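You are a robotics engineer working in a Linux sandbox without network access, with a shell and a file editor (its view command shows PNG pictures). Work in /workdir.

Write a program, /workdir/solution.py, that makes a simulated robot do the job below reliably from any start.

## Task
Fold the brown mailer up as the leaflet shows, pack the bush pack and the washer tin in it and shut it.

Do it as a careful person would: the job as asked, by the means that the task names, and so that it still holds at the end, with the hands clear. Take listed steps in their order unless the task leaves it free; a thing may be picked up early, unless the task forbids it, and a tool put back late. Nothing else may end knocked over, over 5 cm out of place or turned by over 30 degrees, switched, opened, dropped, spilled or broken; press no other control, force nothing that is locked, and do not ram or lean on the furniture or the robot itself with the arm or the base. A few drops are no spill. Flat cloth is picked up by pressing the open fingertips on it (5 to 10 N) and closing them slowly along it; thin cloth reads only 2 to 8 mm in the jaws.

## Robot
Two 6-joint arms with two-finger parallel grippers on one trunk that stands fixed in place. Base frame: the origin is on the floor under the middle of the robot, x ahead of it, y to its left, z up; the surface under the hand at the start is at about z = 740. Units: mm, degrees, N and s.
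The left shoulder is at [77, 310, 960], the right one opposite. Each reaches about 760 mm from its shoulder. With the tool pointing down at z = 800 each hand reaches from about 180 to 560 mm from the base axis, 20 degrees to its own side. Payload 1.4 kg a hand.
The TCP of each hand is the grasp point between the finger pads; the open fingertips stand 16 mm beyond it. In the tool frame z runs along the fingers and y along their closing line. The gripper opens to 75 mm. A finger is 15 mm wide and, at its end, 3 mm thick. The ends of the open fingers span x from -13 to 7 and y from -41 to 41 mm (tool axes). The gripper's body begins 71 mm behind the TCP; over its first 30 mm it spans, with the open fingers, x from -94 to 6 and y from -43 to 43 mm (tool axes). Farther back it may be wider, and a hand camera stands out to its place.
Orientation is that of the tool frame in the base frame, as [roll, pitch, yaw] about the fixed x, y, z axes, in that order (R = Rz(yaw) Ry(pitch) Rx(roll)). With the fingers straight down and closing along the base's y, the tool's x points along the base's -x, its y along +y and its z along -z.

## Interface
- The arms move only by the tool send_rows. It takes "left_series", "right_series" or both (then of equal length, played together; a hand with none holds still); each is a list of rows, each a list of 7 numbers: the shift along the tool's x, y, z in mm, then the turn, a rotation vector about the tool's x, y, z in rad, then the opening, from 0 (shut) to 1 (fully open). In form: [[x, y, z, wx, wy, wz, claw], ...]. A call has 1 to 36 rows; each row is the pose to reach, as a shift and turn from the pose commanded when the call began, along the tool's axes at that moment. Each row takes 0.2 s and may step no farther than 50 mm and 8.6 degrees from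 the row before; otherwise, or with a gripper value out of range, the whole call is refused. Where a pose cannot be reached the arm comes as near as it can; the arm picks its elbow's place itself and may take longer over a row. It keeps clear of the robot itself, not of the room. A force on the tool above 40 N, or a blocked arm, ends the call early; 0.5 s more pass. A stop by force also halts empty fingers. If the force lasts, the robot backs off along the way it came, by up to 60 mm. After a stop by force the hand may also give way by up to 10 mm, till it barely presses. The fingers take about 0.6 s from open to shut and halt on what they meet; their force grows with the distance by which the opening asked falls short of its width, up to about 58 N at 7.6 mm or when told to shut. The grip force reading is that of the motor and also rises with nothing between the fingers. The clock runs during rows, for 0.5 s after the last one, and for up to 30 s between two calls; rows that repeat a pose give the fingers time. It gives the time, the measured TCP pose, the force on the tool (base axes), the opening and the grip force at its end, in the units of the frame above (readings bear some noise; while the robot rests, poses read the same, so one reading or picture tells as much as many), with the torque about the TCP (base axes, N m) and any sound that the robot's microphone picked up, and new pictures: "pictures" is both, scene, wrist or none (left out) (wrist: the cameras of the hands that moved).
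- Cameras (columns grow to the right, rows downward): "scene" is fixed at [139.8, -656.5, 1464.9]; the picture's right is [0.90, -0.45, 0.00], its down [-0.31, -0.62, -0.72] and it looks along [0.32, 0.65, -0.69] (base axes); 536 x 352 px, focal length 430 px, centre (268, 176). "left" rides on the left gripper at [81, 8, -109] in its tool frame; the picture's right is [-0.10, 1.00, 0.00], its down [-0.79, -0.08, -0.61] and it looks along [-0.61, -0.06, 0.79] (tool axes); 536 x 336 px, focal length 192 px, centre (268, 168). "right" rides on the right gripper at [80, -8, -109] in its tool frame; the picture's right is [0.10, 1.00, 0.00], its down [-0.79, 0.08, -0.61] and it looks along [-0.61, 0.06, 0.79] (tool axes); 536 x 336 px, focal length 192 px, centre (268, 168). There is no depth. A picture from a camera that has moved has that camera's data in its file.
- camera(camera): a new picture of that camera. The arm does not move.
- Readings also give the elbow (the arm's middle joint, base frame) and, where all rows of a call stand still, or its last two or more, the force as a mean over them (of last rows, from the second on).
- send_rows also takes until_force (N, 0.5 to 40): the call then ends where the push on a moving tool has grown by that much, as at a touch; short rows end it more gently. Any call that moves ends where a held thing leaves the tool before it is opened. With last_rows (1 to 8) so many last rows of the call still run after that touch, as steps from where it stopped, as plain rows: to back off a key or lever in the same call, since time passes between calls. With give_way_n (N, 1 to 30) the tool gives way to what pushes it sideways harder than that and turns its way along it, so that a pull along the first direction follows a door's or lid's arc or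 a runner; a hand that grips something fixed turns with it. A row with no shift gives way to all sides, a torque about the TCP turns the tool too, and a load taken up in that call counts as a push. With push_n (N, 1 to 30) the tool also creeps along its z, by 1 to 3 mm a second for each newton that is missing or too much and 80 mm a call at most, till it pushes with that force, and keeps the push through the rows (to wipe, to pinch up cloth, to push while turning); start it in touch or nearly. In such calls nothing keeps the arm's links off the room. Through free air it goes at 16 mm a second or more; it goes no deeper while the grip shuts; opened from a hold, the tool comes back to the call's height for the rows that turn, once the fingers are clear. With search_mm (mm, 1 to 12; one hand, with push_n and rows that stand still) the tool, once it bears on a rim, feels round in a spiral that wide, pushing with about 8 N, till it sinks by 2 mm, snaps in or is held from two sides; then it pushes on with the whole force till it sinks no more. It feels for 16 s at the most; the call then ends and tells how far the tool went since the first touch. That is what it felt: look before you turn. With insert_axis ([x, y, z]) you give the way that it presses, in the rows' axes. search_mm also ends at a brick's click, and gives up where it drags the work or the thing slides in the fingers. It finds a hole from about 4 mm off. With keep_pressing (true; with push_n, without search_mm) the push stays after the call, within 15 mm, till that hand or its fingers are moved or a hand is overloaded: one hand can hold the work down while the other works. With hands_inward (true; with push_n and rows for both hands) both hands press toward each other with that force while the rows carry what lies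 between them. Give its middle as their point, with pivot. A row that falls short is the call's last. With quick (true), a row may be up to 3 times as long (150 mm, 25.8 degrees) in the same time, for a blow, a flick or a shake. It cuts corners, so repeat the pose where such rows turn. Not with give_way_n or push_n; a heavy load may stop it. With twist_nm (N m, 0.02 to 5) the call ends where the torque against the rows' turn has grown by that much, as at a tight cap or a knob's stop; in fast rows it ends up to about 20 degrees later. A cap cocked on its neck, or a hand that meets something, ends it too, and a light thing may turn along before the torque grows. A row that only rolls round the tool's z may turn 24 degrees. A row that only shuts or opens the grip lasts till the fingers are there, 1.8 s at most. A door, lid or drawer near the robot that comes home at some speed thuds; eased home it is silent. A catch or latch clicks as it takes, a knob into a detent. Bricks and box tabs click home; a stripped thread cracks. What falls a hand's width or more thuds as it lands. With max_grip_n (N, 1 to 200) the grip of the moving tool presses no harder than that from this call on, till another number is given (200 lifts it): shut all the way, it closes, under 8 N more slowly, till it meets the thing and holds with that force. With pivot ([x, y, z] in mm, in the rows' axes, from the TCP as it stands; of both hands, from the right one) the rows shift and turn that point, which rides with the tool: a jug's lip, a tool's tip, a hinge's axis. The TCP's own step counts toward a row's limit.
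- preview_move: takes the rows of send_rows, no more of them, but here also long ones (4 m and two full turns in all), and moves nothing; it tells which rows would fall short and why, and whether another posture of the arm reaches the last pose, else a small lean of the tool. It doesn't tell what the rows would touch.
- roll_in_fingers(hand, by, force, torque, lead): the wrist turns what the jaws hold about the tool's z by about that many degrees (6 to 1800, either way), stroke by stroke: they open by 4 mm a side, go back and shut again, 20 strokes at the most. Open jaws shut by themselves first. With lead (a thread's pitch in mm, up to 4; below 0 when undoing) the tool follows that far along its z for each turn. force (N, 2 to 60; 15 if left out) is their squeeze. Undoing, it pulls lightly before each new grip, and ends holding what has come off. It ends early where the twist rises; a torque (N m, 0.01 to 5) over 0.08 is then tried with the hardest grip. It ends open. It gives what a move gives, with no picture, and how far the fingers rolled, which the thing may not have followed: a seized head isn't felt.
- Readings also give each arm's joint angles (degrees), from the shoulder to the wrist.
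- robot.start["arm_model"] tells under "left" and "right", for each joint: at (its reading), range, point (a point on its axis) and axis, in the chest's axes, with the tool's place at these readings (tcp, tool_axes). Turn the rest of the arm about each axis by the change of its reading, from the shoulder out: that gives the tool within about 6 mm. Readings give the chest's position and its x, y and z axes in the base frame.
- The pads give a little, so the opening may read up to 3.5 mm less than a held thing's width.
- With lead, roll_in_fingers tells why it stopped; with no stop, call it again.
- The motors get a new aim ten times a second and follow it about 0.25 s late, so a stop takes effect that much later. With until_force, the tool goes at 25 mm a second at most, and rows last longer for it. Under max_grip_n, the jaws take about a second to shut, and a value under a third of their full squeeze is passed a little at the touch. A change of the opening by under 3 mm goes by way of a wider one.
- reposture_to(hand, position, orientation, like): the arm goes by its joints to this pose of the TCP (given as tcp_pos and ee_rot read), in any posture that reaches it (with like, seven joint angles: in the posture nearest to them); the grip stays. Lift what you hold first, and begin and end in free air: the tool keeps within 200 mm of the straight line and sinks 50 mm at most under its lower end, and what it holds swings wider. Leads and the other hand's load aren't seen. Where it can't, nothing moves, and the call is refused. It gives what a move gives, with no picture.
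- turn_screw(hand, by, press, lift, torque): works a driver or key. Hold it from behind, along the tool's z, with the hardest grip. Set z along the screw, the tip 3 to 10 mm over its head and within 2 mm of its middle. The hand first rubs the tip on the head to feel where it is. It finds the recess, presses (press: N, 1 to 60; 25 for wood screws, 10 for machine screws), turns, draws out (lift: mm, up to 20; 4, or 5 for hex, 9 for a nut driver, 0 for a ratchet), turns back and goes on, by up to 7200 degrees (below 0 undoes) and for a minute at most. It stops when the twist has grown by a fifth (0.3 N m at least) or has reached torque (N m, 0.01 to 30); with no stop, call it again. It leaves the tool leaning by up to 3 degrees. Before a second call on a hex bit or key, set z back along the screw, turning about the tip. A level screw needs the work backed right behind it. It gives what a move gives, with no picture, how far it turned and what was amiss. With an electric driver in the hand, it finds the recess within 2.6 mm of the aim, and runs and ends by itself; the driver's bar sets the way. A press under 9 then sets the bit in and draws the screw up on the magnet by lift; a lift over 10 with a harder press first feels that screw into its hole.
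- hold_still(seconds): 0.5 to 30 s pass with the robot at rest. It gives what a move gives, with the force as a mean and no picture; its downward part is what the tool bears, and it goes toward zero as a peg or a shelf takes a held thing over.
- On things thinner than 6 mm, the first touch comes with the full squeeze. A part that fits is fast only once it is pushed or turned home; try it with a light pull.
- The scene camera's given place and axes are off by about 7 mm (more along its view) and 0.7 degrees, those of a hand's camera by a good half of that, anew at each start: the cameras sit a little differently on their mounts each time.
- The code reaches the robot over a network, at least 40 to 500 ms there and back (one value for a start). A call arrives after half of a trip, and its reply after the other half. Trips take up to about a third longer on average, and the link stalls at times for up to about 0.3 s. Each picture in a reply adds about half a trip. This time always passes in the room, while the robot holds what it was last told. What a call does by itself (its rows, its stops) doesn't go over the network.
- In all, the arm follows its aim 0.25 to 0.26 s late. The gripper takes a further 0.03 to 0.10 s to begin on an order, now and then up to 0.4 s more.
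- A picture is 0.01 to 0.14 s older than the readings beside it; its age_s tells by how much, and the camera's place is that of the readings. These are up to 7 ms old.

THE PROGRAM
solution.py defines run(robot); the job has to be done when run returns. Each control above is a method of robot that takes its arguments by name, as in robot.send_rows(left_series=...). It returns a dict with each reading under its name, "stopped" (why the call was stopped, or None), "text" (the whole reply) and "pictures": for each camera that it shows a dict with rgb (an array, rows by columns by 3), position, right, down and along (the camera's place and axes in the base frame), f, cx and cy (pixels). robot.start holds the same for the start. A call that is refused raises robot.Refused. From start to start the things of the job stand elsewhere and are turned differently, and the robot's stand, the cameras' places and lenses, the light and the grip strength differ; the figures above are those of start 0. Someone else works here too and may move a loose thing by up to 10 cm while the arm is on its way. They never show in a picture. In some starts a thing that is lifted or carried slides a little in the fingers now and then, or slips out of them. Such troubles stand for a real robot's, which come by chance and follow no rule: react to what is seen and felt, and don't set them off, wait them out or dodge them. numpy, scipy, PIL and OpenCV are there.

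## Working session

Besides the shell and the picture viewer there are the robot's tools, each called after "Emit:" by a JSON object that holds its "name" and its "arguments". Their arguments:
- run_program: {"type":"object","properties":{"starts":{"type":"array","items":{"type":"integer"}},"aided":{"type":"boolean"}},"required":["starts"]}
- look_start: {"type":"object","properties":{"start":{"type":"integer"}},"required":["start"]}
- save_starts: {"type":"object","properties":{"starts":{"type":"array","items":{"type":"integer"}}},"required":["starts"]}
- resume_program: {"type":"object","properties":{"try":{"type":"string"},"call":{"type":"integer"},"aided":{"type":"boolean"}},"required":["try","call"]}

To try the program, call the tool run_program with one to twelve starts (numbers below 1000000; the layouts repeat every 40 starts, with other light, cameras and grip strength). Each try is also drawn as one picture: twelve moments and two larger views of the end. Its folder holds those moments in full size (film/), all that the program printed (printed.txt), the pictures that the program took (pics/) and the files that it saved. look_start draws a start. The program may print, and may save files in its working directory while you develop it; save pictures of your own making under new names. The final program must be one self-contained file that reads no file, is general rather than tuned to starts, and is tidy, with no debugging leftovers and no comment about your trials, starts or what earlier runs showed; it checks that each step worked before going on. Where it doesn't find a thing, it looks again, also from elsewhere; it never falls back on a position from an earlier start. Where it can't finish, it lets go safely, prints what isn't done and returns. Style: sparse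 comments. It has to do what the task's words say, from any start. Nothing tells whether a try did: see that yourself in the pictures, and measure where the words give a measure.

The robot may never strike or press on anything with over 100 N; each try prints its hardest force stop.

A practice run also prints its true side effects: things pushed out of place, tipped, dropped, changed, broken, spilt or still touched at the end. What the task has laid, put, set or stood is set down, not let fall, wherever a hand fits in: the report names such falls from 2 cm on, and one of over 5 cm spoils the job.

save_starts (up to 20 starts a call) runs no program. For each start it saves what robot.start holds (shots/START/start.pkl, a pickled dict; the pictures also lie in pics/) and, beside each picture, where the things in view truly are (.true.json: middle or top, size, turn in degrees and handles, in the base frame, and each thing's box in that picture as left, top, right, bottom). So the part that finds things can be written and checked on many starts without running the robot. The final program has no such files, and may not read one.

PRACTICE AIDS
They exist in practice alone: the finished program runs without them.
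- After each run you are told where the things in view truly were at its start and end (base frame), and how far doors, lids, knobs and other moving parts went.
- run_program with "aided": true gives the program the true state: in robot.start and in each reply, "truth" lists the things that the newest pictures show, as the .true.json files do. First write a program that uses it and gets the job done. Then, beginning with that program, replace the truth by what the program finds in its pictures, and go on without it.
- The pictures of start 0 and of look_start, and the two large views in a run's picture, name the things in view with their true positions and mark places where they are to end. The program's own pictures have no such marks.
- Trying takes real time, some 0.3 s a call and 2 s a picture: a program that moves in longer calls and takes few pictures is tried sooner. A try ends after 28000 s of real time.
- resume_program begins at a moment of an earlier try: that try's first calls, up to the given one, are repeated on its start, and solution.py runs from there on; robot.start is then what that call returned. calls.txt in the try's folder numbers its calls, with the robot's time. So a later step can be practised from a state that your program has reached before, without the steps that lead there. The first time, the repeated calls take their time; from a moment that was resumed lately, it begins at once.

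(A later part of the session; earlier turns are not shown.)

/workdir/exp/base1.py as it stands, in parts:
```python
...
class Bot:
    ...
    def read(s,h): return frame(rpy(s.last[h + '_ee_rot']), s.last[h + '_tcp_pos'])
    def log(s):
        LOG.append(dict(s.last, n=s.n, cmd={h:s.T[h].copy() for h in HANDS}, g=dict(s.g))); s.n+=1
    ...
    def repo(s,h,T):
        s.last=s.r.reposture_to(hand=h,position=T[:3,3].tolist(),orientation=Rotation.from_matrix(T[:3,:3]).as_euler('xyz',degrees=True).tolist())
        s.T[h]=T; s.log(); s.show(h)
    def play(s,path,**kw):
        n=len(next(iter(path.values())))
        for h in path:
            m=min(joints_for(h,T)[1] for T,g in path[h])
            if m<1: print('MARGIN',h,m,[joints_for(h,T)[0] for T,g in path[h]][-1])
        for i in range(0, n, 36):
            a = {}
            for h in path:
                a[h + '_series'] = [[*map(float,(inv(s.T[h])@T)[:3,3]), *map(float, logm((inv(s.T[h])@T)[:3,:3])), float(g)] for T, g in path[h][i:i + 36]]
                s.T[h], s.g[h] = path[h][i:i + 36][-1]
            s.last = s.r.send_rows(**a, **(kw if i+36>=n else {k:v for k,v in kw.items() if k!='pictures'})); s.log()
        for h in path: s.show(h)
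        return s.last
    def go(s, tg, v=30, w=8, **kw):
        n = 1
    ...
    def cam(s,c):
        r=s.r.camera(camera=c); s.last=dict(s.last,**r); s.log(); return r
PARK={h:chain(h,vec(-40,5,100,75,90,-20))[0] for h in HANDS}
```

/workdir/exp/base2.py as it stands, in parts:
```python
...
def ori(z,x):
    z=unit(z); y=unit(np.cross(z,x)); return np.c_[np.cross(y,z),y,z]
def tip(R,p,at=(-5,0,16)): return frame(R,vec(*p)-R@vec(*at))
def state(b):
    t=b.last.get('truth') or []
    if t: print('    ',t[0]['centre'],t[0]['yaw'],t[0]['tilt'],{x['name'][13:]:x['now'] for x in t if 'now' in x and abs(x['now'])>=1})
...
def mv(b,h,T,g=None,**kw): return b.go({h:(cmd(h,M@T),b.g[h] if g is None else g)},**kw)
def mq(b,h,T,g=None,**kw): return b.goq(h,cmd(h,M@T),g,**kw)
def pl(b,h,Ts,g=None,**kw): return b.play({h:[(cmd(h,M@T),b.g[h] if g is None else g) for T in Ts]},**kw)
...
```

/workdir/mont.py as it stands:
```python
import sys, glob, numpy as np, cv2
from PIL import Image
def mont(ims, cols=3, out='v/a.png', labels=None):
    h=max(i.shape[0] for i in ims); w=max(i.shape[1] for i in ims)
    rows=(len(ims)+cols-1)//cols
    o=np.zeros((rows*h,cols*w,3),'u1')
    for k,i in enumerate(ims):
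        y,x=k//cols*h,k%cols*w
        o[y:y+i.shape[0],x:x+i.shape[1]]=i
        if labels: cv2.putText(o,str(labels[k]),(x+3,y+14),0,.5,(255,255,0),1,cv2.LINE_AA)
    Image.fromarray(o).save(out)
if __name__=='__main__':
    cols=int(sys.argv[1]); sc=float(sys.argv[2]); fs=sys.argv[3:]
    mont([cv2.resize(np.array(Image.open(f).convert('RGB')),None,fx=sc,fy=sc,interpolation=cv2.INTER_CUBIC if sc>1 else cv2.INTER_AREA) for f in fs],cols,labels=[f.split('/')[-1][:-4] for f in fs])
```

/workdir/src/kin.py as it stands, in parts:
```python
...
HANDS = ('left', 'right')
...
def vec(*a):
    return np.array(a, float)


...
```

Emit:
{"name": "run_program", "arguments": {"starts": [19], "aided": true}}

```text
start 19: the program ran to its end; ended at 60 s after 40 calls; force stops 0; side effects: mailer is still touched; picture: runs/005_start19/film.png
truly, at the start (base frame, mm): brown mailer middle [364.0, 47.0, 741.0], turned -93.0 degrees; bush pack middle [583.0, 243.0, 750.0], turned -69.0 degrees; brown mailer inside top [368.0, 47.0, 743.0], turned -93.0 degrees; washer tin middle [488.0, -148.0, 749.0], turned -103.0 degrees; sealing sleeve middle [369.0, 570.0, 749.0], turned -90.0 degrees; blanking slide middle [441.0, 615.0, 799.0], turned -90.0 degrees; sealing sleeve middle [373.0, 510.0, 749.0], turned -90.0 degrees; sealing sleeve middle [373.0, 630.0, 749.0], turned -90.0 degrees; test nipple middle [442.0, 530.0, 766.0], turned -90.0 degrees; blanking slide middle [489.0, 615.0, 799.0], turned -90.0 degrees; test nipple middle [490.0, 530.0, 766.0], turned -90.0 degrees; nipple holder middle [490.0, 530.0, 750.0], turned -90.0 degrees; slide holder middle [490.0, 615.0, 755.0], turned -90.0 degrees; blanking slide middle [537.0, 615.0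, 799.0], turned -90.0 degrees; test nipple middle [538.0, 530.0, 766.0], turned -90.0 degrees; clamp bar middle [330.0, 860.0, 746.0], turned -90.0 degrees
truly, at the end (base frame, mm): brown mailer middle [363.0, 51.0, 741.0], turned -94.0 degrees; bush pack middle [583.0, 243.0, 750.0], turned -69.0 degrees; brown mailer inside top [367.0, 51.0, 743.0], turned -94.0 degrees; washer tin middle [488.0, -148.0, 749.0], turned -103.0 degrees; brown mailer right inner wall middle [351.0, -141.0, 742.0], turned to -0.0 degrees (shut 90.0, open 0.0); brown mailer right wall top middle [353.0, -106.0, 742.0], turned to -0.0 degrees (shut 90.0, open 0.0); brown mailer front wall middle [277.0, 56.0, 742.0], turned to 0.1 degrees (shut 90.0, open 0.0); brown mailer left outer wall middle [372.0, 172.0, 742.0], turned to 0.1 degrees (shut 90.0, open 0.0); brown mailer back wall middle [450.0, 45.0, 741.0], turned to 0.0 degrees (shut 90.0, open 0.0); brown mailer right outer wall middle [355.0, -70.0, 742.0], turned to 0.0 degrees (shut 90.0, open 0.0); brown mailer left front ear middle [286.0, 165.0, 742.0], turned to 0.0 degrees (shut 90.0, open 0.0); brown mailer left back ear middle [456.0, 154.0, 742.0], turned to 0.0 degrees (shut 90.0, open 0.0); brown mailer left wall top middle [374.0, 207.0, 742.0], turned to -0.0 degrees (shut 90.0, open 0.0); brown mailer right front ear middle [271.0, -52.0, 742.0], turned to 0.0 degrees (shut 90.0, open 0.0); brown mailer right back ear middle [441.0, -63.0, 742.0], turned to 0.0 degrees (shut 90.0, open 0.0); brown mailer left inner wall middle [376.0, 242.0, 742.0], turned to -0.0 degrees (shut 90.0, open 0.0)
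truly, parts that move: brown mailer left inner wall turns from 90 (shut) to 0 (open) degrees: 0 at the start, 0 to 0 on the way, -0 at the end; brown mailer left outer wall turns from 90 (shut) to 0 (open) degrees: -0 at the start, -0 to 0.1 on the way, 0.1 at the end; brown mailer left wall top turns from 90 (shut) to 0 (open) degrees: 0 at the start, 0 to 0 on the way, -0 at the end; brown mailer left back ear turns from 90 (shut) to 0 (open) degrees: 0 at the start, 0 to 0 on the way, 0 at the end; brown mailer left front ear turns from 90 (shut) to 0 (open) degrees: -0 at the start, -0 to -0 on the way, 0 at the end; brown mailer front wall turns from 90 (shut) to 0 (open) degrees: 0 at the start, 0 to 0.1 on the way, 0.1 at the end; brown mailer back wall turns from 90 (shut) to 0 (open) degrees: -0 at the start, -0 to -0 on the way, 0 at the end; brown mailer left lid wing turns from 90 (shut) to 0 (open) degrees: 0 at the start, 0 to 0 on the way, 0 at the end
```

```bash
cd /workdir; R=$(ls -d runs/*/ | tail -1); cat $R/out.txt; python3 -c "
from mont import *
fs=sorted(glob.glob('$R/pics/*left.png'))[1:6]
ims=[cv2.resize((255*(np.array(Image.open(f).convert('RGB'))[::-1,::-1]/255)**.6).astype('u1')[110:278,134:402],None,fx=2,fy=2,interpolation=cv2.INTER_CUBIC) for f in fs]
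fs=sorted(glob.glob('$R/pics/*right.png'))[4::3]
ims+=[np.array(Image.open(f).convert('RGB')) for f in fs]
mont(ims,3)"
```

```text
1 l aim [-424.7 -138.2  219.5] is [-426.3 -137.5  218.9] F [-3.6  2.2  1.4] op 74.9  
2 r aim [530.9 -83.5 221. ] is [531.3 -82.5 220.8] F [1.5 2.3 1.3] op 74.9  
3 l aim [-50.  -0. 110.] is [-51.2  -1.2 109.1] F [ 0.5  2.5 -0.4] op 74.9  
4 r aim [80. -0. 50.] is [80.3  0.7 51.9] F [ 1.6 -2.4  1.8] op 0.0  
6 r aim [80. -0. 50.] is [78.7  1.7 51.2] F [ 2.6 -3.5 -0.1] op 74.9  
8 r aim [80. -0. 50.] is [83.2 -0.1 50.4] F [ 3.2  0.2 -0.4] op 74.9  ['right hand out of reach, approached as far as the arm can: row 12 (row 12: the arm would meet the other arm; short by 3.0 mm and 6.0 degrees)', 'the right forearm leant on something, up to 5 N']
10 r aim [80. -0. 50.] is [83.4 -0.1 50.2] F [0.4 2.2 0. ] op 0.0  
12 r aim [80. -0. 50.] is [84.  -1.8 48.8] F [-0.3 -0.4 -2. ] op 37.8  
14 r aim [235.   0.  60.] is [236.1 -17.1  58.5] F [ 0.5  1.4 -2.1] op 0.0  
15 l aim [-30.  -0.  30.] is [-28.9   0.5  29.5] F [-2.3 -3.9  0.9] op 74.9  
16 l aim [-30.  -0.  10.] is [-29.4   0.1  11.3] F [-0.   0.5  1.3] op 74.9  
17 l aim [-30.   0.   6.] is [-29.3  -0.2   8. ] F [-0.2 -1.5  2.2] op 74.9  
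18 l aim [-30.   0.   3.] is [-29.5   0.1   4.8] F [-0.7  0.7  1.1] op 74.9  
19 l aim [-30.   0.   0.] is [-29.8  -0.5   3.2] F [-1.  -2.   4.3] op 74.9  
20 l aim [-30.  -0.  -3.] is [-29.4  -1.1   2.7] F [-1.3 -2.2 11.4] op 74.9  
21 l aim [-30.   0.  -6.] is [-29.7  -1.3   2.3] F [-1.6 -2.2 14.3] op 74.9  
22 l aim [-30.   0.  -9.] is [-30.1  -1.3   1.3] F [-1.   0.3 20.6] op 74.9  
23 r aim [235.  -0.   8.] is [237.5 -17.1   8. ] F [-0.9 -1.8  3.1] op 0.0  
24 r aim [235.  -0.   4.] is [237.2 -17.1   3.5] F [-0.5 -1.2  1.6] op 0.0  
25 r aim [235.   0.   2.] is [237.1 -17.4   1.3] F [-0.6 -2.   1.5] op 0.0  
26 r aim [235.  -0.   0.] is [236.9 -17.5   0.8] F [ 0.3 -2.   4.4] op 0.0  
27 r aim [235.   0.  -2.] is [235.8 -18.    0.7] F [ 2.4 -2.1  6.4] op 0.0  
28 r aim [228.   0.  -1.] is [230.9 -17.5   0.8] F [10.7 -1.7 10.6] op 0.0  
     [364.0, 47.0, 741.0] -93.0 0 {}
29 r aim [224.   0.  -1.] is [227.2 -16.6   1. ] F [ 4.1 -0.1  3.6] op 0.0  
     [364.0, 47.0, 741.0] -93.0 0 {}
30 r aim [220.  -0.  -1.] is [226.  -17.1   0.7] F [14.9  0.5  9.6] op 0.0  
     [364.0, 47.0, 741.0] -93.0 0 {}
31 r aim [216.   0.  -1.] is [221.6 -18.1   0.6] F [12.8  0.6  9.1] op 0.0  
     [364.0, 51.0, 741.0] -94.0 0 {}
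32 r aim [216.   0.   5.] is [222.3 -15.6   2. ] F [ 5.4  1.1 -2.9] op 0.0  
     [364.0, 51.0, 741.0] -94.0 0 {}
33 r aim [215.   0.  12.] is [218.7 -14.6  10.2] F [ 0.3  0.5 -2. ] op 0.0  
     [364.0, 51.0, 741.0] -94.0 0 {}
34 r aim [213.  -0.  20.] is [215.9 -13.6  18.5] F [ 0.4  1.7 -2.2] op 0.0  
     [364.0, 51.0, 741.0] -94.0 0 {}
35 r aim [205.   0.  20.] is [207.5 -13.4  19.4] F [1.7 0.7 0.5] op 0.0  
     [364.0, 51.0, 741.0] -94.0 0 {}
36 r aim [195.   0.  20.] is [197.9 -12.5  20.2] F [ 2.  -0.2  1.5] op 0.0  
     [364.0, 51.0, 741.0] -94.0 0 {}
37 r aim [180.   0.  20.] is [181.7 -12.   20.9] F [ 0.9 -1.4  2.1] op 0.0  
     [364.0, 51.0, 741.0] -94.0 0 {}
38 r aim [160.   0.  20.] is [162.1  -9.6  20.9] F [ 1.3 -0.3  2.2] op 0.0  
     [364.0, 51.0, 741.0] -94.0 0 {}
39 r aim [130.  -0.  20.] is [132.4  -7.9  21.1] F [ 0.1  1.1 -0.7] op 0.0  
     [364.0, 51.0, 741.0] -94.0 0 {}
40 r aim [200.  -0.  10.] is [202.3 -11.6  10. ] F [-0.1 -0.6  1.1] op 0.0  
     [363.0, 51.0, 741.0] -94.0 0 {}
```

View /workdir/v/a.png

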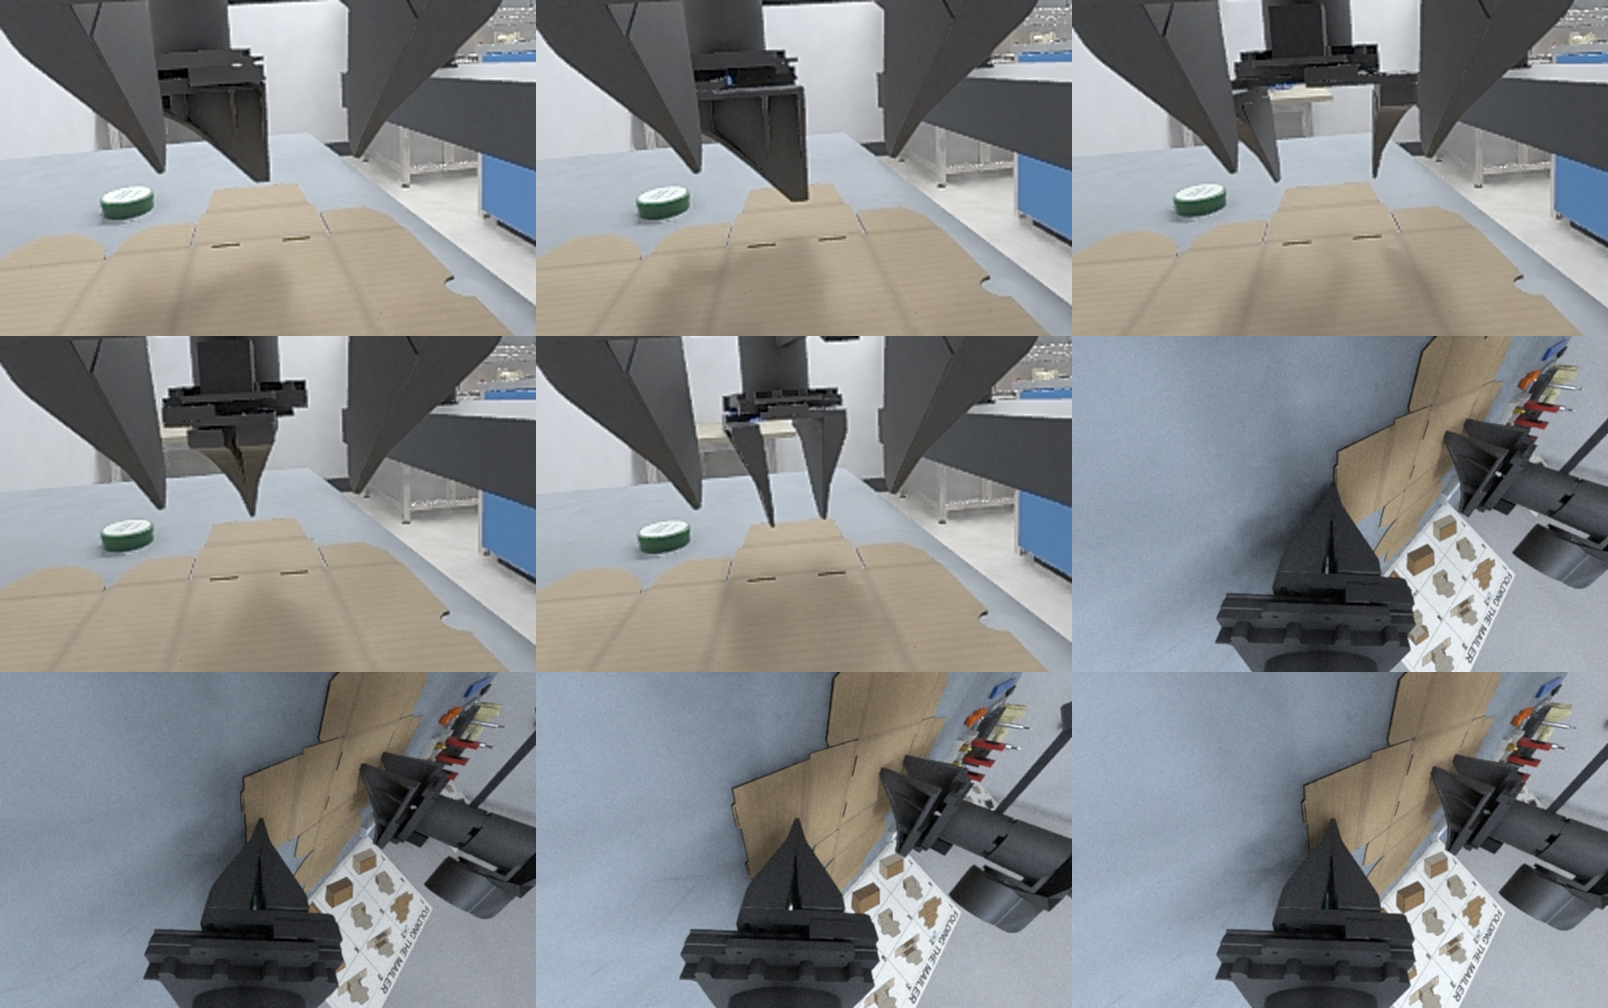

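```bash
cd /workdir; cat > exp/e4.py <<'EOF'
def sc(a): return np.sin(np.radians(a)),np.cos(np.radians(a))
def main(b):
    for h in HANDS: b.repo(h,PARK[h])
    RL=ori((.3,0,-1),(0,-1,0))
    RL=ori((.3,0,-1),(-1,0,0))
    mq(b,'left',tip(RL,(-30,0,30)),1)
    mv(b,'left',tip(RL,(-30,0,-6)),v=10)
    s,c=sc(25)
    RR=ori((-s,0,-c),(0,-1,0)); at=(0,-37.5,16)
    mq(b,'right',tip(RR,(232,0,50),at),1)
    for z in (6,3,1): mv(b,'right',tip(RR,(232,0,z),at),v=15)
    for x in (224,220,216): mv(b,'right',tip(RR,(x,0,1),at),v=3)
    for x,z in ((215,6),(214,12),(211,20),(205,25),(195,25),(180,25),(160,25),(140,25),(160,15),(240,15)): mv(b,'right',tip(RR,(x,0,z),at),v=3,pictures='wrist')
EOF
cat src/kin.py exp/base1.py exp/base2.py exp/e4.py > solution.py
cat > last.sh <<'EOF'
R=$(ls -d runs/*/ | tail -1); cat $R/out.txt | tail -n +3; python3 mont.py ${2:-4} ${3:-0.7} $(ls $R/pics/*$1*.png | grep -v /000_)
EOF
```

```text
(no output)
```

Emit:
{"name": "run_program", "arguments": {"starts": [19], "aided": true}}

```text
start 19: the program ran to its end; ended at 36 s after 21 calls; force stops 0; side effects: mailer is still touched; picture: runs/006_start19/film.png
truly, at the start (base frame, mm): brown mailer middle [364.0, 47.0, 741.0], turned -93.0 degrees; bush pack middle [583.0, 243.0, 750.0], turned -69.0 degrees; brown mailer inside top [368.0, 47.0, 743.0], turned -93.0 degrees; washer tin middle [488.0, -148.0, 749.0], turned -103.0 degrees; sealing sleeve middle [369.0, 570.0, 749.0], turned -90.0 degrees; blanking slide middle [441.0, 615.0, 799.0], turned -90.0 degrees; sealing sleeve middle [373.0, 510.0, 749.0], turned -90.0 degrees; sealing sleeve middle [373.0, 630.0, 749.0], turned -90.0 degrees; test nipple middle [442.0, 530.0, 766.0], turned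 -90.0 degrees; blanking slide middle [489.0, 615.0, 799.0], turned -90.0 degrees; test nipple middle [490.0, 530.0, 766.0], turned -90.0 degrees; nipple holder middle [490.0, 530.0, 750.0], turned -90.0 degrees; slide holder middle [490.0, 615.0, 755.0], turned -90.0 degrees; blanking slide middle [537.0, 615.0, 799.0], turned -90.0 degrees; test nipple middle [538.0, 530.0, 766.0], turned -90.0 degrees; clamp bar middle [330.0, 860.0, 746.0], turned -90.0 degrees
truly, at the end (base frame, mm): brown mailer middle [364.0, 47.0, 741.0], turned -93.0 degrees; bush pack middle [583.0, 243.0, 750.0], turned -69.0 degrees; brown mailer inside top [368.0, 47.0, 743.0], turned -93.0 degrees; washer tin middle [488.0, -148.0, 749.0], turned -103.0 degrees; brown mailer right inner wall middle [354.0, -145.0, 744.0], turned to 1.1 degrees (shut 90.0, open 0.0); brown mailer right wall top middle [356.0, -110.0, 742.0], turned to 1.2 degrees (shut 90.0, open 0.0); brown mailer left outer wall middle [371.0, 168.0, 742.0], turned to 0.0 degrees (shut 90.0, open 0.0); brown mailer back wall middle [451.0, 42.0, 741.0], turned to 0.0 degrees (shut 90.0, open 0.0); brown mailer front wall middle [278.0, 51.0, 742.0], turned to 0.0 degrees (shut 90.0, open 0.0); brown mailer right outer wall middle [358.0, -74.0, 742.0], turned to 0.5 degrees (shut 90.0, open 0.0); brown mailer left back ear middle [455.0, 151.0, 741.0], turned to 0.0 degrees (shut 90.0, open 0.0); brown mailer left front ear middle [285.0, 160.0, 742.0], turned to 0.0 degrees (shut 90.0, open 0.0); brown mailer left wall top middle [373.0, 203.0, 742.0], turned to -0.0 degrees (shut 90.0, open 0.0); brown mailer right front ear middle [273.0, -57.0, 742.0], turned to 0.0 degrees (shut 90.0, open 0.0); brown mailer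 right back ear middle [443.0, -66.0, 742.0], turned to -0.0 degrees (shut 90.0, open 0.0); brown mailer left inner wall middle [374.0, 239.0, 742.0], turned to -0.0 degrees (shut 90.0, open 0.0)
truly, parts that move: brown mailer left inner wall turns from 90 (shut) to 0 (open) degrees: 0 at the start, 0 to 0 on the way, -0 at the end; brown mailer left outer wall turns from 90 (shut) to 0 (open) degrees: -0 at the start, -0 to -0 on the way, 0 at the end; brown mailer back wall turns from 90 (shut) to 0 (open) degrees: -0 at the start, -0 to -0 on the way, 0 at the end; brown mailer front wall turns from 90 (shut) to 0 (open) degrees: 0 at the start, 0 to 0 on the way, 0 at the end; brown mailer left back ear turns from 90 (shut) to 0 (open) degrees: 0 at the start, 0 to 0 on the way, 0 at the end; brown mailer left front ear turns from 90 (shut) to 0 (open) degrees: -0 at the start, -0 to -0 on the way, 0 at the end; brown mailer left wall top turns from 90 (shut) to 0 (open) degrees: 0 at the start, 0 to 0 on the way, -0 at the end; brown mailer right outer wall turns from 90 (shut) to 0 (open) degrees: -0 at the start, -0 to 2.3 on the way, 0.5 at the end
```

```bash
cd /workdir; sh last.sh right
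```

```text
3 l aim [-30.   0.  30.] is [-30.9  -0.3  29.9] F [1.  1.  0.4] op 74.9  
4 l aim [-30.   0.  -6.] is [-30.4  -1.    3.7] F [-1.4 -2.1 26. ] op 74.9  
5 r aim [198.    5.   65.8] is [199.5   5.2  66.9] F [-0.   0.6  1.8] op 74.9  
6 r aim [198.    5.   21.8] is [199.6   5.   22.6] F [-0.2  0.3  3.1] op 74.9  
7 r aim [198.    5.   18.8] is [199.    4.7  19.7] F [ 0.2 -0.4  1.7] op 74.9  
8 r aim [198.    5.   16.8] is [199.2   5.2  16.8] F [ 1.  -1.6  1.4] op 74.9  
9 r aim [190.    5.   16.8] is [191.8   5.   17. ] F [ 0.1 -2.4  1.6] op 74.9  
10 r aim [186.    5.   16.8] is [187.4   3.9  16.9] F [ 1.1 -0.2  1.5] op 74.9  
11 r aim [182.    5.   16.8] is [187.1   3.7  16. ] F [ 4.3 -2.5  1.3] op 74.9  
12 r aim [181.    5.   21.8] is [186.4   3.8  18.8] F [ 3.2  0.8 -2.5] op 74.9  
     [364.0, 47.0, 741.0] -93.0 0 {'right outer wall': 1.1}
13 r aim [180.    5.   27.8] is [186.2   3.6  24.1] F [ 2.9  0.6 -2.8] op 74.9  
     [364.0, 47.0, 741.0] -93.0 0 {'right inner wall': 1.1, 'right wall top': 1.3, 'right outer wall': 2.3}
14 r aim [177.    5.   35.8] is [179.8   5.7  33.3] F [ 0.4  0.  -1.9] op 74.9  
     [364.0, 47.0, 741.0] -93.0 0 {'right inner wall': 1.2, 'right wall top': 1.2}
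15 r aim [171.    5.   40.8] is [174.1   6.1  38.8] F [ 0.5 -0.1 -1. ] op 74.9  
     [364.0, 47.0, 741.0] -93.0 0 {'right inner wall': 1.2, 'right wall top': 1.2}
16 r aim [161.    5.   40.8] is [162.7   4.2  40.7] F [ 2.1 -3.4  1.9] op 74.9  
     [364.0, 47.0, 741.0] -93.0 0 {'right wall top': 1.2, 'right inner wall': 1.2}
17 r aim [146.    5.   40.8] is [147.2   3.3  40.9] F [-0.7 -2.2 -0.5] op 74.9  
     [364.0, 47.0, 741.0] -93.0 0 {'right wall top': 1.2, 'right inner wall': 1.2}
18 r aim [126.    5.   40.8] is [125.9   3.8  42.8] F [ 2.3 -3.   1.7] op 74.9  
     [364.0, 47.0, 741.0] -93.0 0 {'right wall top': 1.2, 'right inner wall': 1.2}
19 r aim [106.    5.   40.8] is [106.2   2.9  41.4] F [ 1.4 -2.3  1.9] op 74.9  
     [364.0, 47.0, 741.0] -93.0 0 {'right wall top': 1.2, 'right inner wall': 1.2}
20 r aim [126.    5.   30.8] is [126.4   4.9  31.8] F [-1.3  0.5  1.6] op 74.9  
     [364.0, 47.0, 741.0] -93.0 0 {'right wall top': 1.2, 'right inner wall': 1.2}
21 r aim [206.    5.   30.8] is [206.2   5.9  29.5] F [-1.6  0.7 -2. ] op 74.9  
     [364.0, 47.0, 741.0] -93.0 0 {'right inner wall': 1.1, 'right wall top': 1.2}
```

View /workdir/v/a.png

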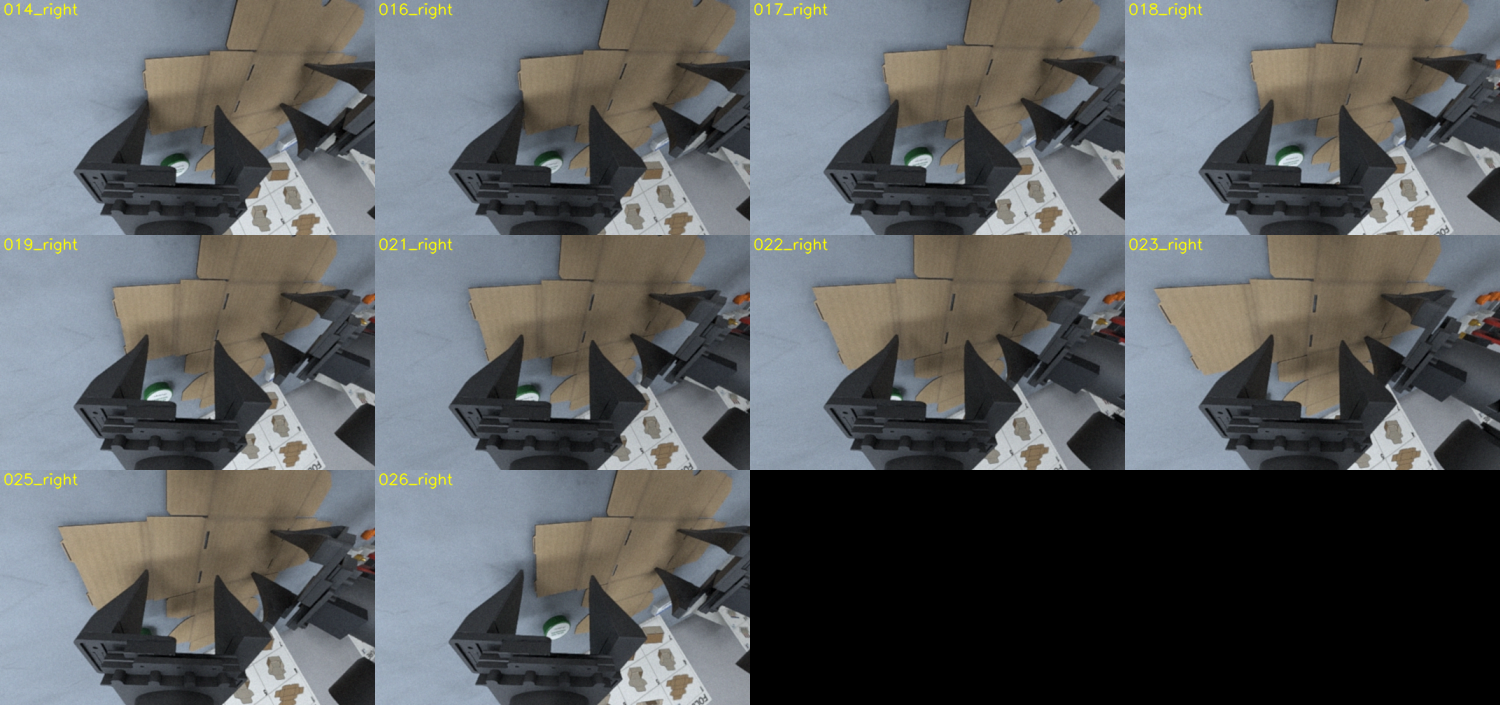

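```bash
cd /workdir; cat >> exp/base2.py <<'EOF'
def sc(a): return np.sin(np.radians(a)),np.cos(np.radians(a))
def poly(pts,v):
    pts=[vec(*p) for p in pts]; o=[]
    for a,c in zip(pts,pts[1:]):
        n=max(1,int(np.ceil(np.linalg.norm(c-a)/v))); o+=[a+(c-a)*k/n for k in range(1,n+1)]
    return o
EOF
cat > exp/e4.py <<'EOF'
def main(b):
    for h in HANDS: b.repo(h,PARK[h])
    RL=ori((.7,0,-1),(-1,0,0))
    RL=ori((.5,0,-1),(0,-1,0))
    mq(b,'left',tip(RL,(-60,0,30)),0)
    mv(b,'left',tip(RL,(-60,0,-10)),v=10)
    s,c=sc(35)
    RR=ori((-s,0,-c),(0,-1,0)); at=(0,-37.5,16)
    mq(b,'right',tip(RR,(232,0,50),at),1)
    for z in (6,0): mv(b,'right',tip(RR,(232,0,z),at),v=15)
    for x in (212,): mv(b,'right',tip(RR,(x,0,0),at),v=3)
    pl(b,'right',[tip(RR,p,at) for p in poly([(212,0,0),(208,0,15),(200,0,30)],6)],pictures='wrist')
    pl(b,'right',[tip(RR,p,at) for p in poly([(200,0,30),(235,0,25),(235,0,1)],6)],pictures='wrist')
    pl(b,'right',[tip(RR,p,at) for p in poly([(235,0,1),(210,0,1),(200,0,30)],6)],pictures='wrist')
    pl(b,'right',[tip(RR,p,at) for p in poly([(200,0,30),(280,0,10)],6)],pictures='wrist')
    s,c=sc(45)
    RR=ori((-s,0,-c),(0,-1,0)); at=(0,0,16)
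    mv(b,'right',tip(RR,(240,0,4),at),0)
    for x,z in ((190,4),(160,10),(120,20),(90,40),(65,40),(45,35)):
        mv(b,'right',tip(RR,(x,0,z),at),v=8,pictures='wrist')
        mv(b,'right',tip(RR,(x+70,0,4),at),v=8,pictures='wrist')
    b.r.hold_still(seconds=10); b.cam('right'); state(b)
EOF
cat src/kin.py exp/base1.py exp/base2.py exp/e4.py > solution.py
```

```text
(no output)
```

Emit:
{"name": "run_program", "arguments": {"starts": [19], "aided": true}}

```text
start 19: the program ran to its end; ended at 71 s after 27 calls; force stops 1, the hardest at 40 N; side effects: mailer is still touched; mailer right roll is still touched; picture: runs/007_start19/film.png
truly, at the start (base frame, mm): brown mailer middle [364.0, 47.0, 741.0], turned -93.0 degrees; bush pack middle [583.0, 243.0, 750.0], turned -69.0 degrees; brown mailer inside top [368.0, 47.0, 743.0], turned -93.0 degrees; washer tin middle [488.0, -148.0, 749.0], turned -103.0 degrees; sealing sleeve middle [369.0, 570.0, 749.0], turned -90.0 degrees; blanking slide middle [441.0, 615.0, 799.0], turned -90.0 degrees; sealing sleeve middle [373.0, 510.0, 749.0], turned -90.0 degrees; sealing sleeve middle [373.0, 630.0, 749.0], turned -90.0 degrees; test nipple middle [442.0, 530.0, 766.0], turned -90.0 degrees; blanking slide middle [489.0, 615.0, 799.0], turned -90.0 degrees; test nipple middle [490.0, 530.0, 766.0], turned -90.0 degrees; nipple holder middle [490.0, 530.0, 750.0], turned -90.0 degrees; slide holder middle [490.0, 615.0, 755.0], turned -90.0 degrees; blanking slide middle [537.0, 615.0, 799.0], turned -90.0 degrees; test nipple middle [538.0, 530.0, 766.0], turned -90.0 degrees; clamp bar middle [330.0, 860.0, 746.0], turned -90.0 degrees
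truly, at the end (base frame, mm): brown mailer middle [365.0, 73.0, 741.0], turned -94.0 degrees; bush pack middle [583.0, 243.0, 750.0], turned -69.0 degrees; brown mailer inside top [369.0, 73.0, 743.0], turned -94.0 degrees; washer tin middle [488.0, -148.0, 749.0], turned -103.0 degrees; brown mailer right wall top middle [354.0, -83.0, 741.0], turned to -0.0 degrees (shut 90.0, open 0.0); brown mailer right inner wall middle [352.0, -118.0, 742.0], turned to 0.2 degrees (shut 90.0, open 0.0); brown mailer right outer wall middle [357.0, -47.0, 741.0], turned to -0.0 degrees (shut 90.0, open 0.0); brown mailer left outer wall middle [373.0, 194.0, 742.0], turned to 0.0 degrees (shut 90.0, open 0.0); brown mailer front wall middle [279.0, 79.0, 742.0], turned to 0.3 degrees (shut 90.0, open 0.0); brown mailer back wall middle [451.0, 67.0, 741.0], turned to 0.0 degrees (shut 90.0, open 0.0); brown mailer left front ear middle [287.0, 188.0, 742.0], turned to 0.1 degrees (shut 90.0, open 0.0); brown mailer right front ear middle [272.0, -30.0, 742.0], turned to -0.0 degrees (shut 90.0, open 0.0); brown mailer right back ear middle [442.0, -41.0, 742.0], turned to 0.0 degrees (shut 90.0, open 0.0); brown mailer left back ear middle [457.0, 176.0, 742.0], turned to 0.2 degrees (shut 90.0, open 0.0); brown mailer left wall top middle [375.0, 230.0, 742.0], turned to 0.0 degrees (shut 90.0, open 0.0); brown mailer left inner wall middle [378.0, 265.0, 742.0], turned to 0.0 degrees (shut 90.0, open 0.0)
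truly, parts that move: brown mailer left inner wall turns from 90 (shut) to 0 (open) degrees: 0 at the start, 0 to 0 on the way, 0 at the end; brown mailer left outer wall turns from 90 (shut) to 0 (open) degrees: -0 at the start, -0 to 0.1 on the way, 0 at the end; brown mailer left wall top turns from 90 (shut) to 0 (open) degrees: 0 at the start, 0 to 0 on the way, 0 at the end; brown mailer left front ear turns from 90 (shut) to 0 (open) degrees: -0 at the start, -0 to 0.1 on the way, 0.1 at the end; brown mailer left back ear turns from 90 (shut) to 0 (open) degrees: 0 at the start, 0 to 0.2 on the way, 0.2 at the end; brown mailer front wall turns from 90 (shut) to 0 (open) degrees: 0 at the start, 0 to 0.3 on the way, 0.3 at the end; brown mailer back wall turns from 90 (shut) to 0 (open) degrees: -0 at the start, -0 to -0 on the way, 0 at the end; brown mailer left lid wing turns from 90 (shut) to 0 (open) degrees: 0 at the start, 0 to 0.1 on the way, 0.1 at the end
```

```bash
cd /workdir; sh last.sh right 5 0.6
```

```text
3 l aim [-60.   0.  30.] is [-60.3  -0.3  29.4] F [0.3 1.1 0.3] op 0.0  
4 l aim [-60.   0. -10.] is [-55.8  -1.    1.2] F [-6.6 -0.4 19.7] op 0.0  
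5 r aim [201.3   5.   71.5] is [202.4   4.6  72.3] F [ 0.1  0.8 -0.3] op 74.9  
6 r aim [201.3   5.   27.5] is [202.8   5.4  28.4] F [-0.2 -0.5  1.5] op 74.9  
7 r aim [201.3   5.   21.5] is [202.3   4.9  22.1] F [-0.2  0.2  3.5] op 74.9  
8 r aim [181.3   5.   21.5] is [197.7   3.7  19. ] F [15.5 -0.9 22.1] op 74.9  
9 r aim [169.3   5.   51.5] is [171.8   5.9  48.2] F [-0.4  0.7 -2.1] op 74.9  
     [364.0, 43.0, 741.0] -93.0 0 {'right inner wall': 1.2, 'right wall top': 1.1}
10 r aim [204.3   5.   22.5] is [204.8   5.   22.9] F [ 0.7 -0.3  2.5] op 74.9  
     [364.0, 43.0, 741.0] -93.0 0 {'right inner wall': 1.2, 'right wall top': 1.1}
11 r aim [169.3   5.   51.5] is [185.7   3.6  41.1] F [ 7.3  1.7 -0.9] op 74.9  
     [364.0, 43.0, 741.0] -93.0 0 {'right inner wall': 10.3, 'right wall top': 10.5}
12 r aim [249.3   5.   31.5] is [250.4   5.7  31.1] F [-1.8 -3.2  2.2] op 74.9  
     [364.0, 42.0, 741.0] -93.0 0 {}
13 r aim [240.   5.   4.] is [241.4   4.    3.7] F [-0.6 -0.9  0.8] op 0.0  
14 r aim [190.   5.   4.] is [215.9   0.5   0.8] F [5.  0.7 3.8] op 0.0 stopped in row 7 (right hand): the force on the tool passed its limit at 40 N (the readings are from after the stop); the commanded pose is now the measured one ['stops so far: 1, the hardest at 40 N', 'stopped in row 7 (right hand): the force on the tool passed its limit at 40 N (the readings are from after the stop); the commanded pose is now the measured one']
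     [364.0, 53.0, 741.0] -93.0 0 {}
15 r aim [260.   5.   4.] is [283.9   0.9   6.1] F [-0.9 -2.3  0.8] op 0.0  ['stops so far: 1, the hardest at 40 N']
     [363.0, 53.0, 741.0] -93.0 0 {}
16 r aim [160.   5.  10.] is [192.2  -3.1   2.8] F [9.5 0.4 7.9] op 0.0  ['stops so far: 1, the hardest at 40 N']
     [365.0, 74.0, 741.0] -94.0 0 {}
17 r aim [230.   5.   4.] is [254.1   0.5   2.1] F [-0.7 -2.5  2.7] op 0.0  ['stops so far: 1, the hardest at 40 N']
     [365.0, 76.0, 741.0] -94.0 0 {}
18 r aim [120.   5.  20.] is [142.2  -0.9  12.4] F [ 0.7 -2.4  1.8] op 0.0  ['stops so far: 1, the hardest at 40 N']
     [365.0, 75.0, 741.0] -94.0 0 {}
19 r aim [190.   5.   4.] is [213.3   1.2   0.6] F [-0.1 -4.   4.7] op 0.0  ['stops so far: 1, the hardest at 40 N']
     [365.0, 75.0, 741.0] -94.0 0 {}
20 r aim [90.  5. 40.] is [112.   -2.1  29.8] F [-0.9  2.  -2.6] op 0.0  ['stops so far: 1, the hardest at 40 N']
     [365.0, 75.0, 741.0] -94.0 0 {}
21 r aim [160.   5.   4.] is [179.7   1.6   3.2] F [-1.5 -1.1  3.8] op 0.0  ['stops so far: 1, the hardest at 40 N']
     [365.0, 74.0, 742.0] -94.0 0 {}
22 r aim [65.  5. 40.] is [87.8 -1.8 27.3] F [ 0.9  1.7 -2.3] op 0.0  ['stops so far: 1, the hardest at 40 N']
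     [365.0, 74.0, 741.0] -94.0 0 {}
23 r aim [135.   5.   4.] is [152.    1.9   3.3] F [-1.7 -0.3  3. ] op 0.0  ['stops so far: 1, the hardest at 40 N']
     [365.0, 73.0, 741.0] -94.0 0 {}
24 r aim [45.  5. 35.] is [67.7 -0.2 22.3] F [-0.1  0.4  0.4] op 0.0  ['stops so far: 1, the hardest at 40 N']
     [365.0, 75.0, 741.0] -94.0 0 {}
25 r aim [115.   5.   4.] is [131.8   1.3   2.9] F [-2.3 -1.   4.3] op 0.0  ['stops so far: 1, the hardest at 40 N']
     [365.0, 73.0, 742.0] -94.0 0 {}
     [365.0, 73.0, 741.0] -94.0 0 {}
```

View /workdir/v/a.png

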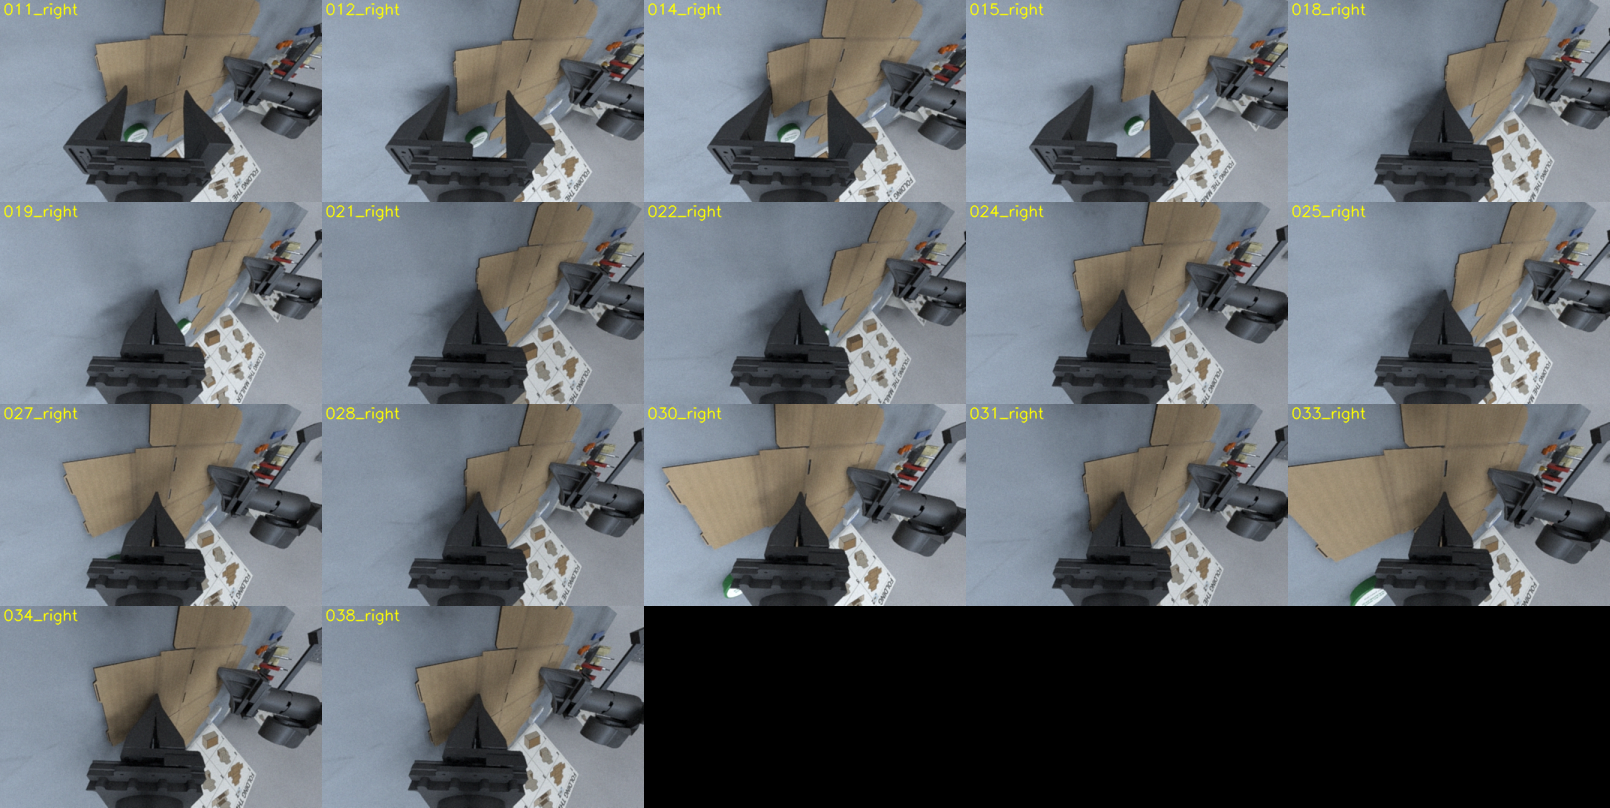

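```bash
cd /workdir; python3 - <<'EOF'
s=open('exp/base1.py').read()
s=s.replace("if k!='pictures'})); s.log()","if k!='pictures'}))\n            for h in path:\n                if s.last['stopped'] or h+' hand out of reach' in s.last['text']: s.T[h]=s.read(h)\n            s.log()")
open('exp/base1.py','w').write(s)
EOF
cat > exp/e4.py <<'EOF'
def main(b):
    for h in HANDS: b.repo(h,PARK[h])
    RL=ori((.5,0,-1),(-1,0,0))
    mq(b,'left',tip(RL,(-70,10,30)),1)
    mv(b,'left',tip(RL,(-70,10,-6)),v=10)
    s,c=sc(8)
    RR=ori((0,s,-c),(1,0,0)); at=(0,-37.5*np.sign(RR[1,1]),16)
    P=lambda r,a:vec(45,-54-r*sc(a)[1],r*sc(a)[0])
    mq(b,'right',tip(RR,(45,-124,50),at),1)
    for top in (25,40,55,70):
        for z in (8,-.5): mv(b,'right',tip(RR,(45,-123,z),at),v=15)
        pl(b,'right',[tip(RR,p,at) for p in [P(65,0),P(61,0),P(57,0),P(56,3)]+[P(56,a) for a in np.linspace(8,top,int(top/7))]],pictures='wrist')
        mv(b,'right',tip(RR,P(85,top),at),v=15,pictures='wrist')
        mv(b,'right',tip(RR,(45,-130,30),at),v=15,pictures='wrist')
        a=[x['now'] for x in b.last['truth'] if 'front wall' in x['name']][0]
        if a>12: break
    s,c=sc(20)
    RR=ori((0,s,-c),(1,0,0)); at=(0,0,16)
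    mv(b,'right',tip(RR,(45,-135,50),at),0)
    mv(b,'right',tip(RR,(45,-135,4),at),0)
    mv(b,'right',tip(RR,P(50,6),at),0,v=8)
    for top in (75,90,105,120,135):
        pl(b,'right',[tip(RR,P(50,a),at) for a in np.linspace(10,top,int(top/10))],pictures='wrist')
        pl(b,'right',[tip(RR,P(50,a),at) for a in np.linspace(top,10,int(top/15))]+[tip(RR,P(75,5),at)],pictures='wrist')
    b.r.hold_still(seconds=20); b.cam('right'); state(b)
EOF
cat src/kin.py exp/base1.py exp/base2.py exp/e4.py > solution.py
```

```text
(no output)
```

Emit:
{"name": "run_program", "arguments": {"starts": [19], "aided": true}}

```text
start 19: the program crashed; ended at 19 s after 13 calls; force stops 5, the hardest at 51 N; side effects: mailer is still touched; picture: runs/008_start19/film.png
truly, at the start (base frame, mm): brown mailer middle [364.0, 47.0, 741.0], turned -93.0 degrees; bush pack middle [583.0, 243.0, 750.0], turned -69.0 degrees; brown mailer inside top [368.0, 47.0, 743.0], turned -93.0 degrees; washer tin middle [488.0, -148.0, 749.0], turned -103.0 degrees; sealing sleeve middle [369.0, 570.0, 749.0], turned -90.0 degrees; blanking slide middle [441.0, 615.0, 799.0], turned -90.0 degrees; sealing sleeve middle [373.0, 510.0, 749.0], turned -90.0 degrees; sealing sleeve middle [373.0, 630.0, 749.0], turned -90.0 degrees; test nipple middle [442.0, 530.0, 766.0], turned -90.0 degrees; blanking slide middle [489.0, 615.0, 799.0], turned -90.0 degrees; test nipple middle [490.0, 530.0, 766.0], turned -90.0 degrees; nipple holder middle [490.0, 530.0, 750.0], turned -90.0 degrees; slide holder middle [490.0, 615.0, 755.0], turned -90.0 degrees; blanking slide middle [537.0, 615.0, 799.0], turned -90.0 degrees; test nipple middle [538.0, 530.0, 766.0],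 turned -90.0 degrees; clamp bar middle [330.0, 860.0, 746.0], turned -90.0 degrees
truly, at the end (base frame, mm): brown mailer middle [377.0, 58.0, 741.0], turned -90.0 degrees; bush pack middle [583.0, 243.0, 750.0], turned -69.0 degrees; brown mailer inside top [381.0, 58.0, 743.0], turned -90.0 degrees; washer tin middle [488.0, -148.0, 749.0], turned -103.0 degrees; brown mailer left outer wall middle [377.0, 179.0, 742.0], turned to 0.1 degrees (shut 90.0, open 0.0); brown mailer right front ear middle [292.0, -50.0, 742.0], turned to -0.0 degrees (shut 90.0, open 0.0); brown mailer left wall top middle [377.0, 215.0, 742.0], turned to -0.0 degrees (shut 90.0, open 0.0); brown mailer left back ear middle [462.0, 167.0, 742.0], turned to 0.1 degrees (shut 90.0, open 0.0); brown mailer front wall middle [291.0, 58.0, 742.0], turned to 0.1 degrees (shut 90.0, open 0.0); brown mailer left front ear middle [292.0, 167.0, 742.0], turned to 0.1 degrees (shut 90.0, open 0.0); brown mailer back wall middle [464.0, 58.0, 742.0], turned to -0.0 degrees (shut 90.0, open 0.0); brown mailer left inner wall middle [377.0, 250.0, 742.0], turned to -0.0 degrees (shut 90.0, open 0.0); brown mailer right outer wall middle [377.0, -63.0, 742.0], turned to 0.0 degrees (shut 90.0, open 0.0); brown mailer right wall top middle [377.0, -99.0, 742.0], turned to -0.0 degrees (shut 90.0, open 0.0); brown mailer left lid wing middle [549.0, 159.0, 742.0], turned to 0.1 degrees (shut 90.0, open 0.0); brown mailer right inner wall middle [377.0, -134.0, 742.0], turned to 0.0 degrees (shut 90.0, open 0.0)
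truly, parts that move: brown mailer left inner wall turns from 90 (shut) to 0 (open) degrees: 0 at the start, 0 to 0 on the way, -0 at the end; brown mailer left outer wall turns from 90 (shut) to 0 (open) degrees: -0 at the start, -0 to 0.3 on the way, 0.1 at the end; brown mailer left wall top turns from 90 (shut) to 0 (open) degrees: 0 at the start, 0 to 0 on the way, -0 at the end; brown mailer left back ear turns from 90 (shut) to 0 (open) degrees: 0 at the start, 0 to 0.1 on the way, 0.1 at the end; brown mailer left front ear turns from 90 (shut) to 0 (open) degrees: -0 at the start, -0 to 0.1 on the way, 0.1 at the end; brown mailer back wall turns from 90 (shut) to 0 (open) degrees: -0 at the start, -0 to -0 on the way, -0 at the end; brown mailer front wall turns from 90 (shut) to 0 (open) degrees: 0 at the start, 0 to 0.1 on the way, 0.1 at the end; brown mailer left lid wing turns from 90 (shut) to 0 (open) degrees: 0 at the start, 0 to 0.1 on the way, 0.1 at the end
Traceback (most recent call last):
  File "solution.py", line 175, in run
    try: main(b)
         ~~~~^^^
  File "solution.py", line 194, in main
    pl(b,'right',[tip(RR,p,at) for p in [P(65,0),P(61,0),P(57,0),P(56,3)]+[P(56,a) for a in np.linspace(8,top,int(top/7))]],pictures='wrist')
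    ~~^^^^^^^^^^^^^^^^^^^^^^^^^^^^^^^^^^^^^^^^^^^^^^^^^^^^^^^^^^^^^^^^^^^^^^^^^^^^^^^^^^^^^^^^^^^^^^^^^^^^^^^^^^^^^^^^^^^^^^^^^^^^^^^^^^^^^^^
  File "solution.py", line 172, in pl
    def pl(b,h,Ts,g=None,**kw): return b.play({h:[(cmd(h,M@T),b.g[h] if g is None else g) for T in Ts]},**kw)
                                       ~~~~~~^^^^^^^^^^^^^^^^^^^^^^^^^^^^^^^^^^^^^^^^^^^^^^^^^^^^^^^^^^^^^^^^
  File "solution.py", line 124, in play
    s.last = s.r.send_rows(**a, **(kw if i+36>=n else {k:v for k,v in kw.items() if k!='pictures'}))
             ~~~~~~~~~~~~~^^^^^^^^^^^^^^^^^^^^^^^^^^^^^^^^^^^^^^^^^^^^^^^^^^^^^^^^^^^^^^^^^^^^^^^^^^
Refused: row 1 steps farther than a row can; nothing moved
```

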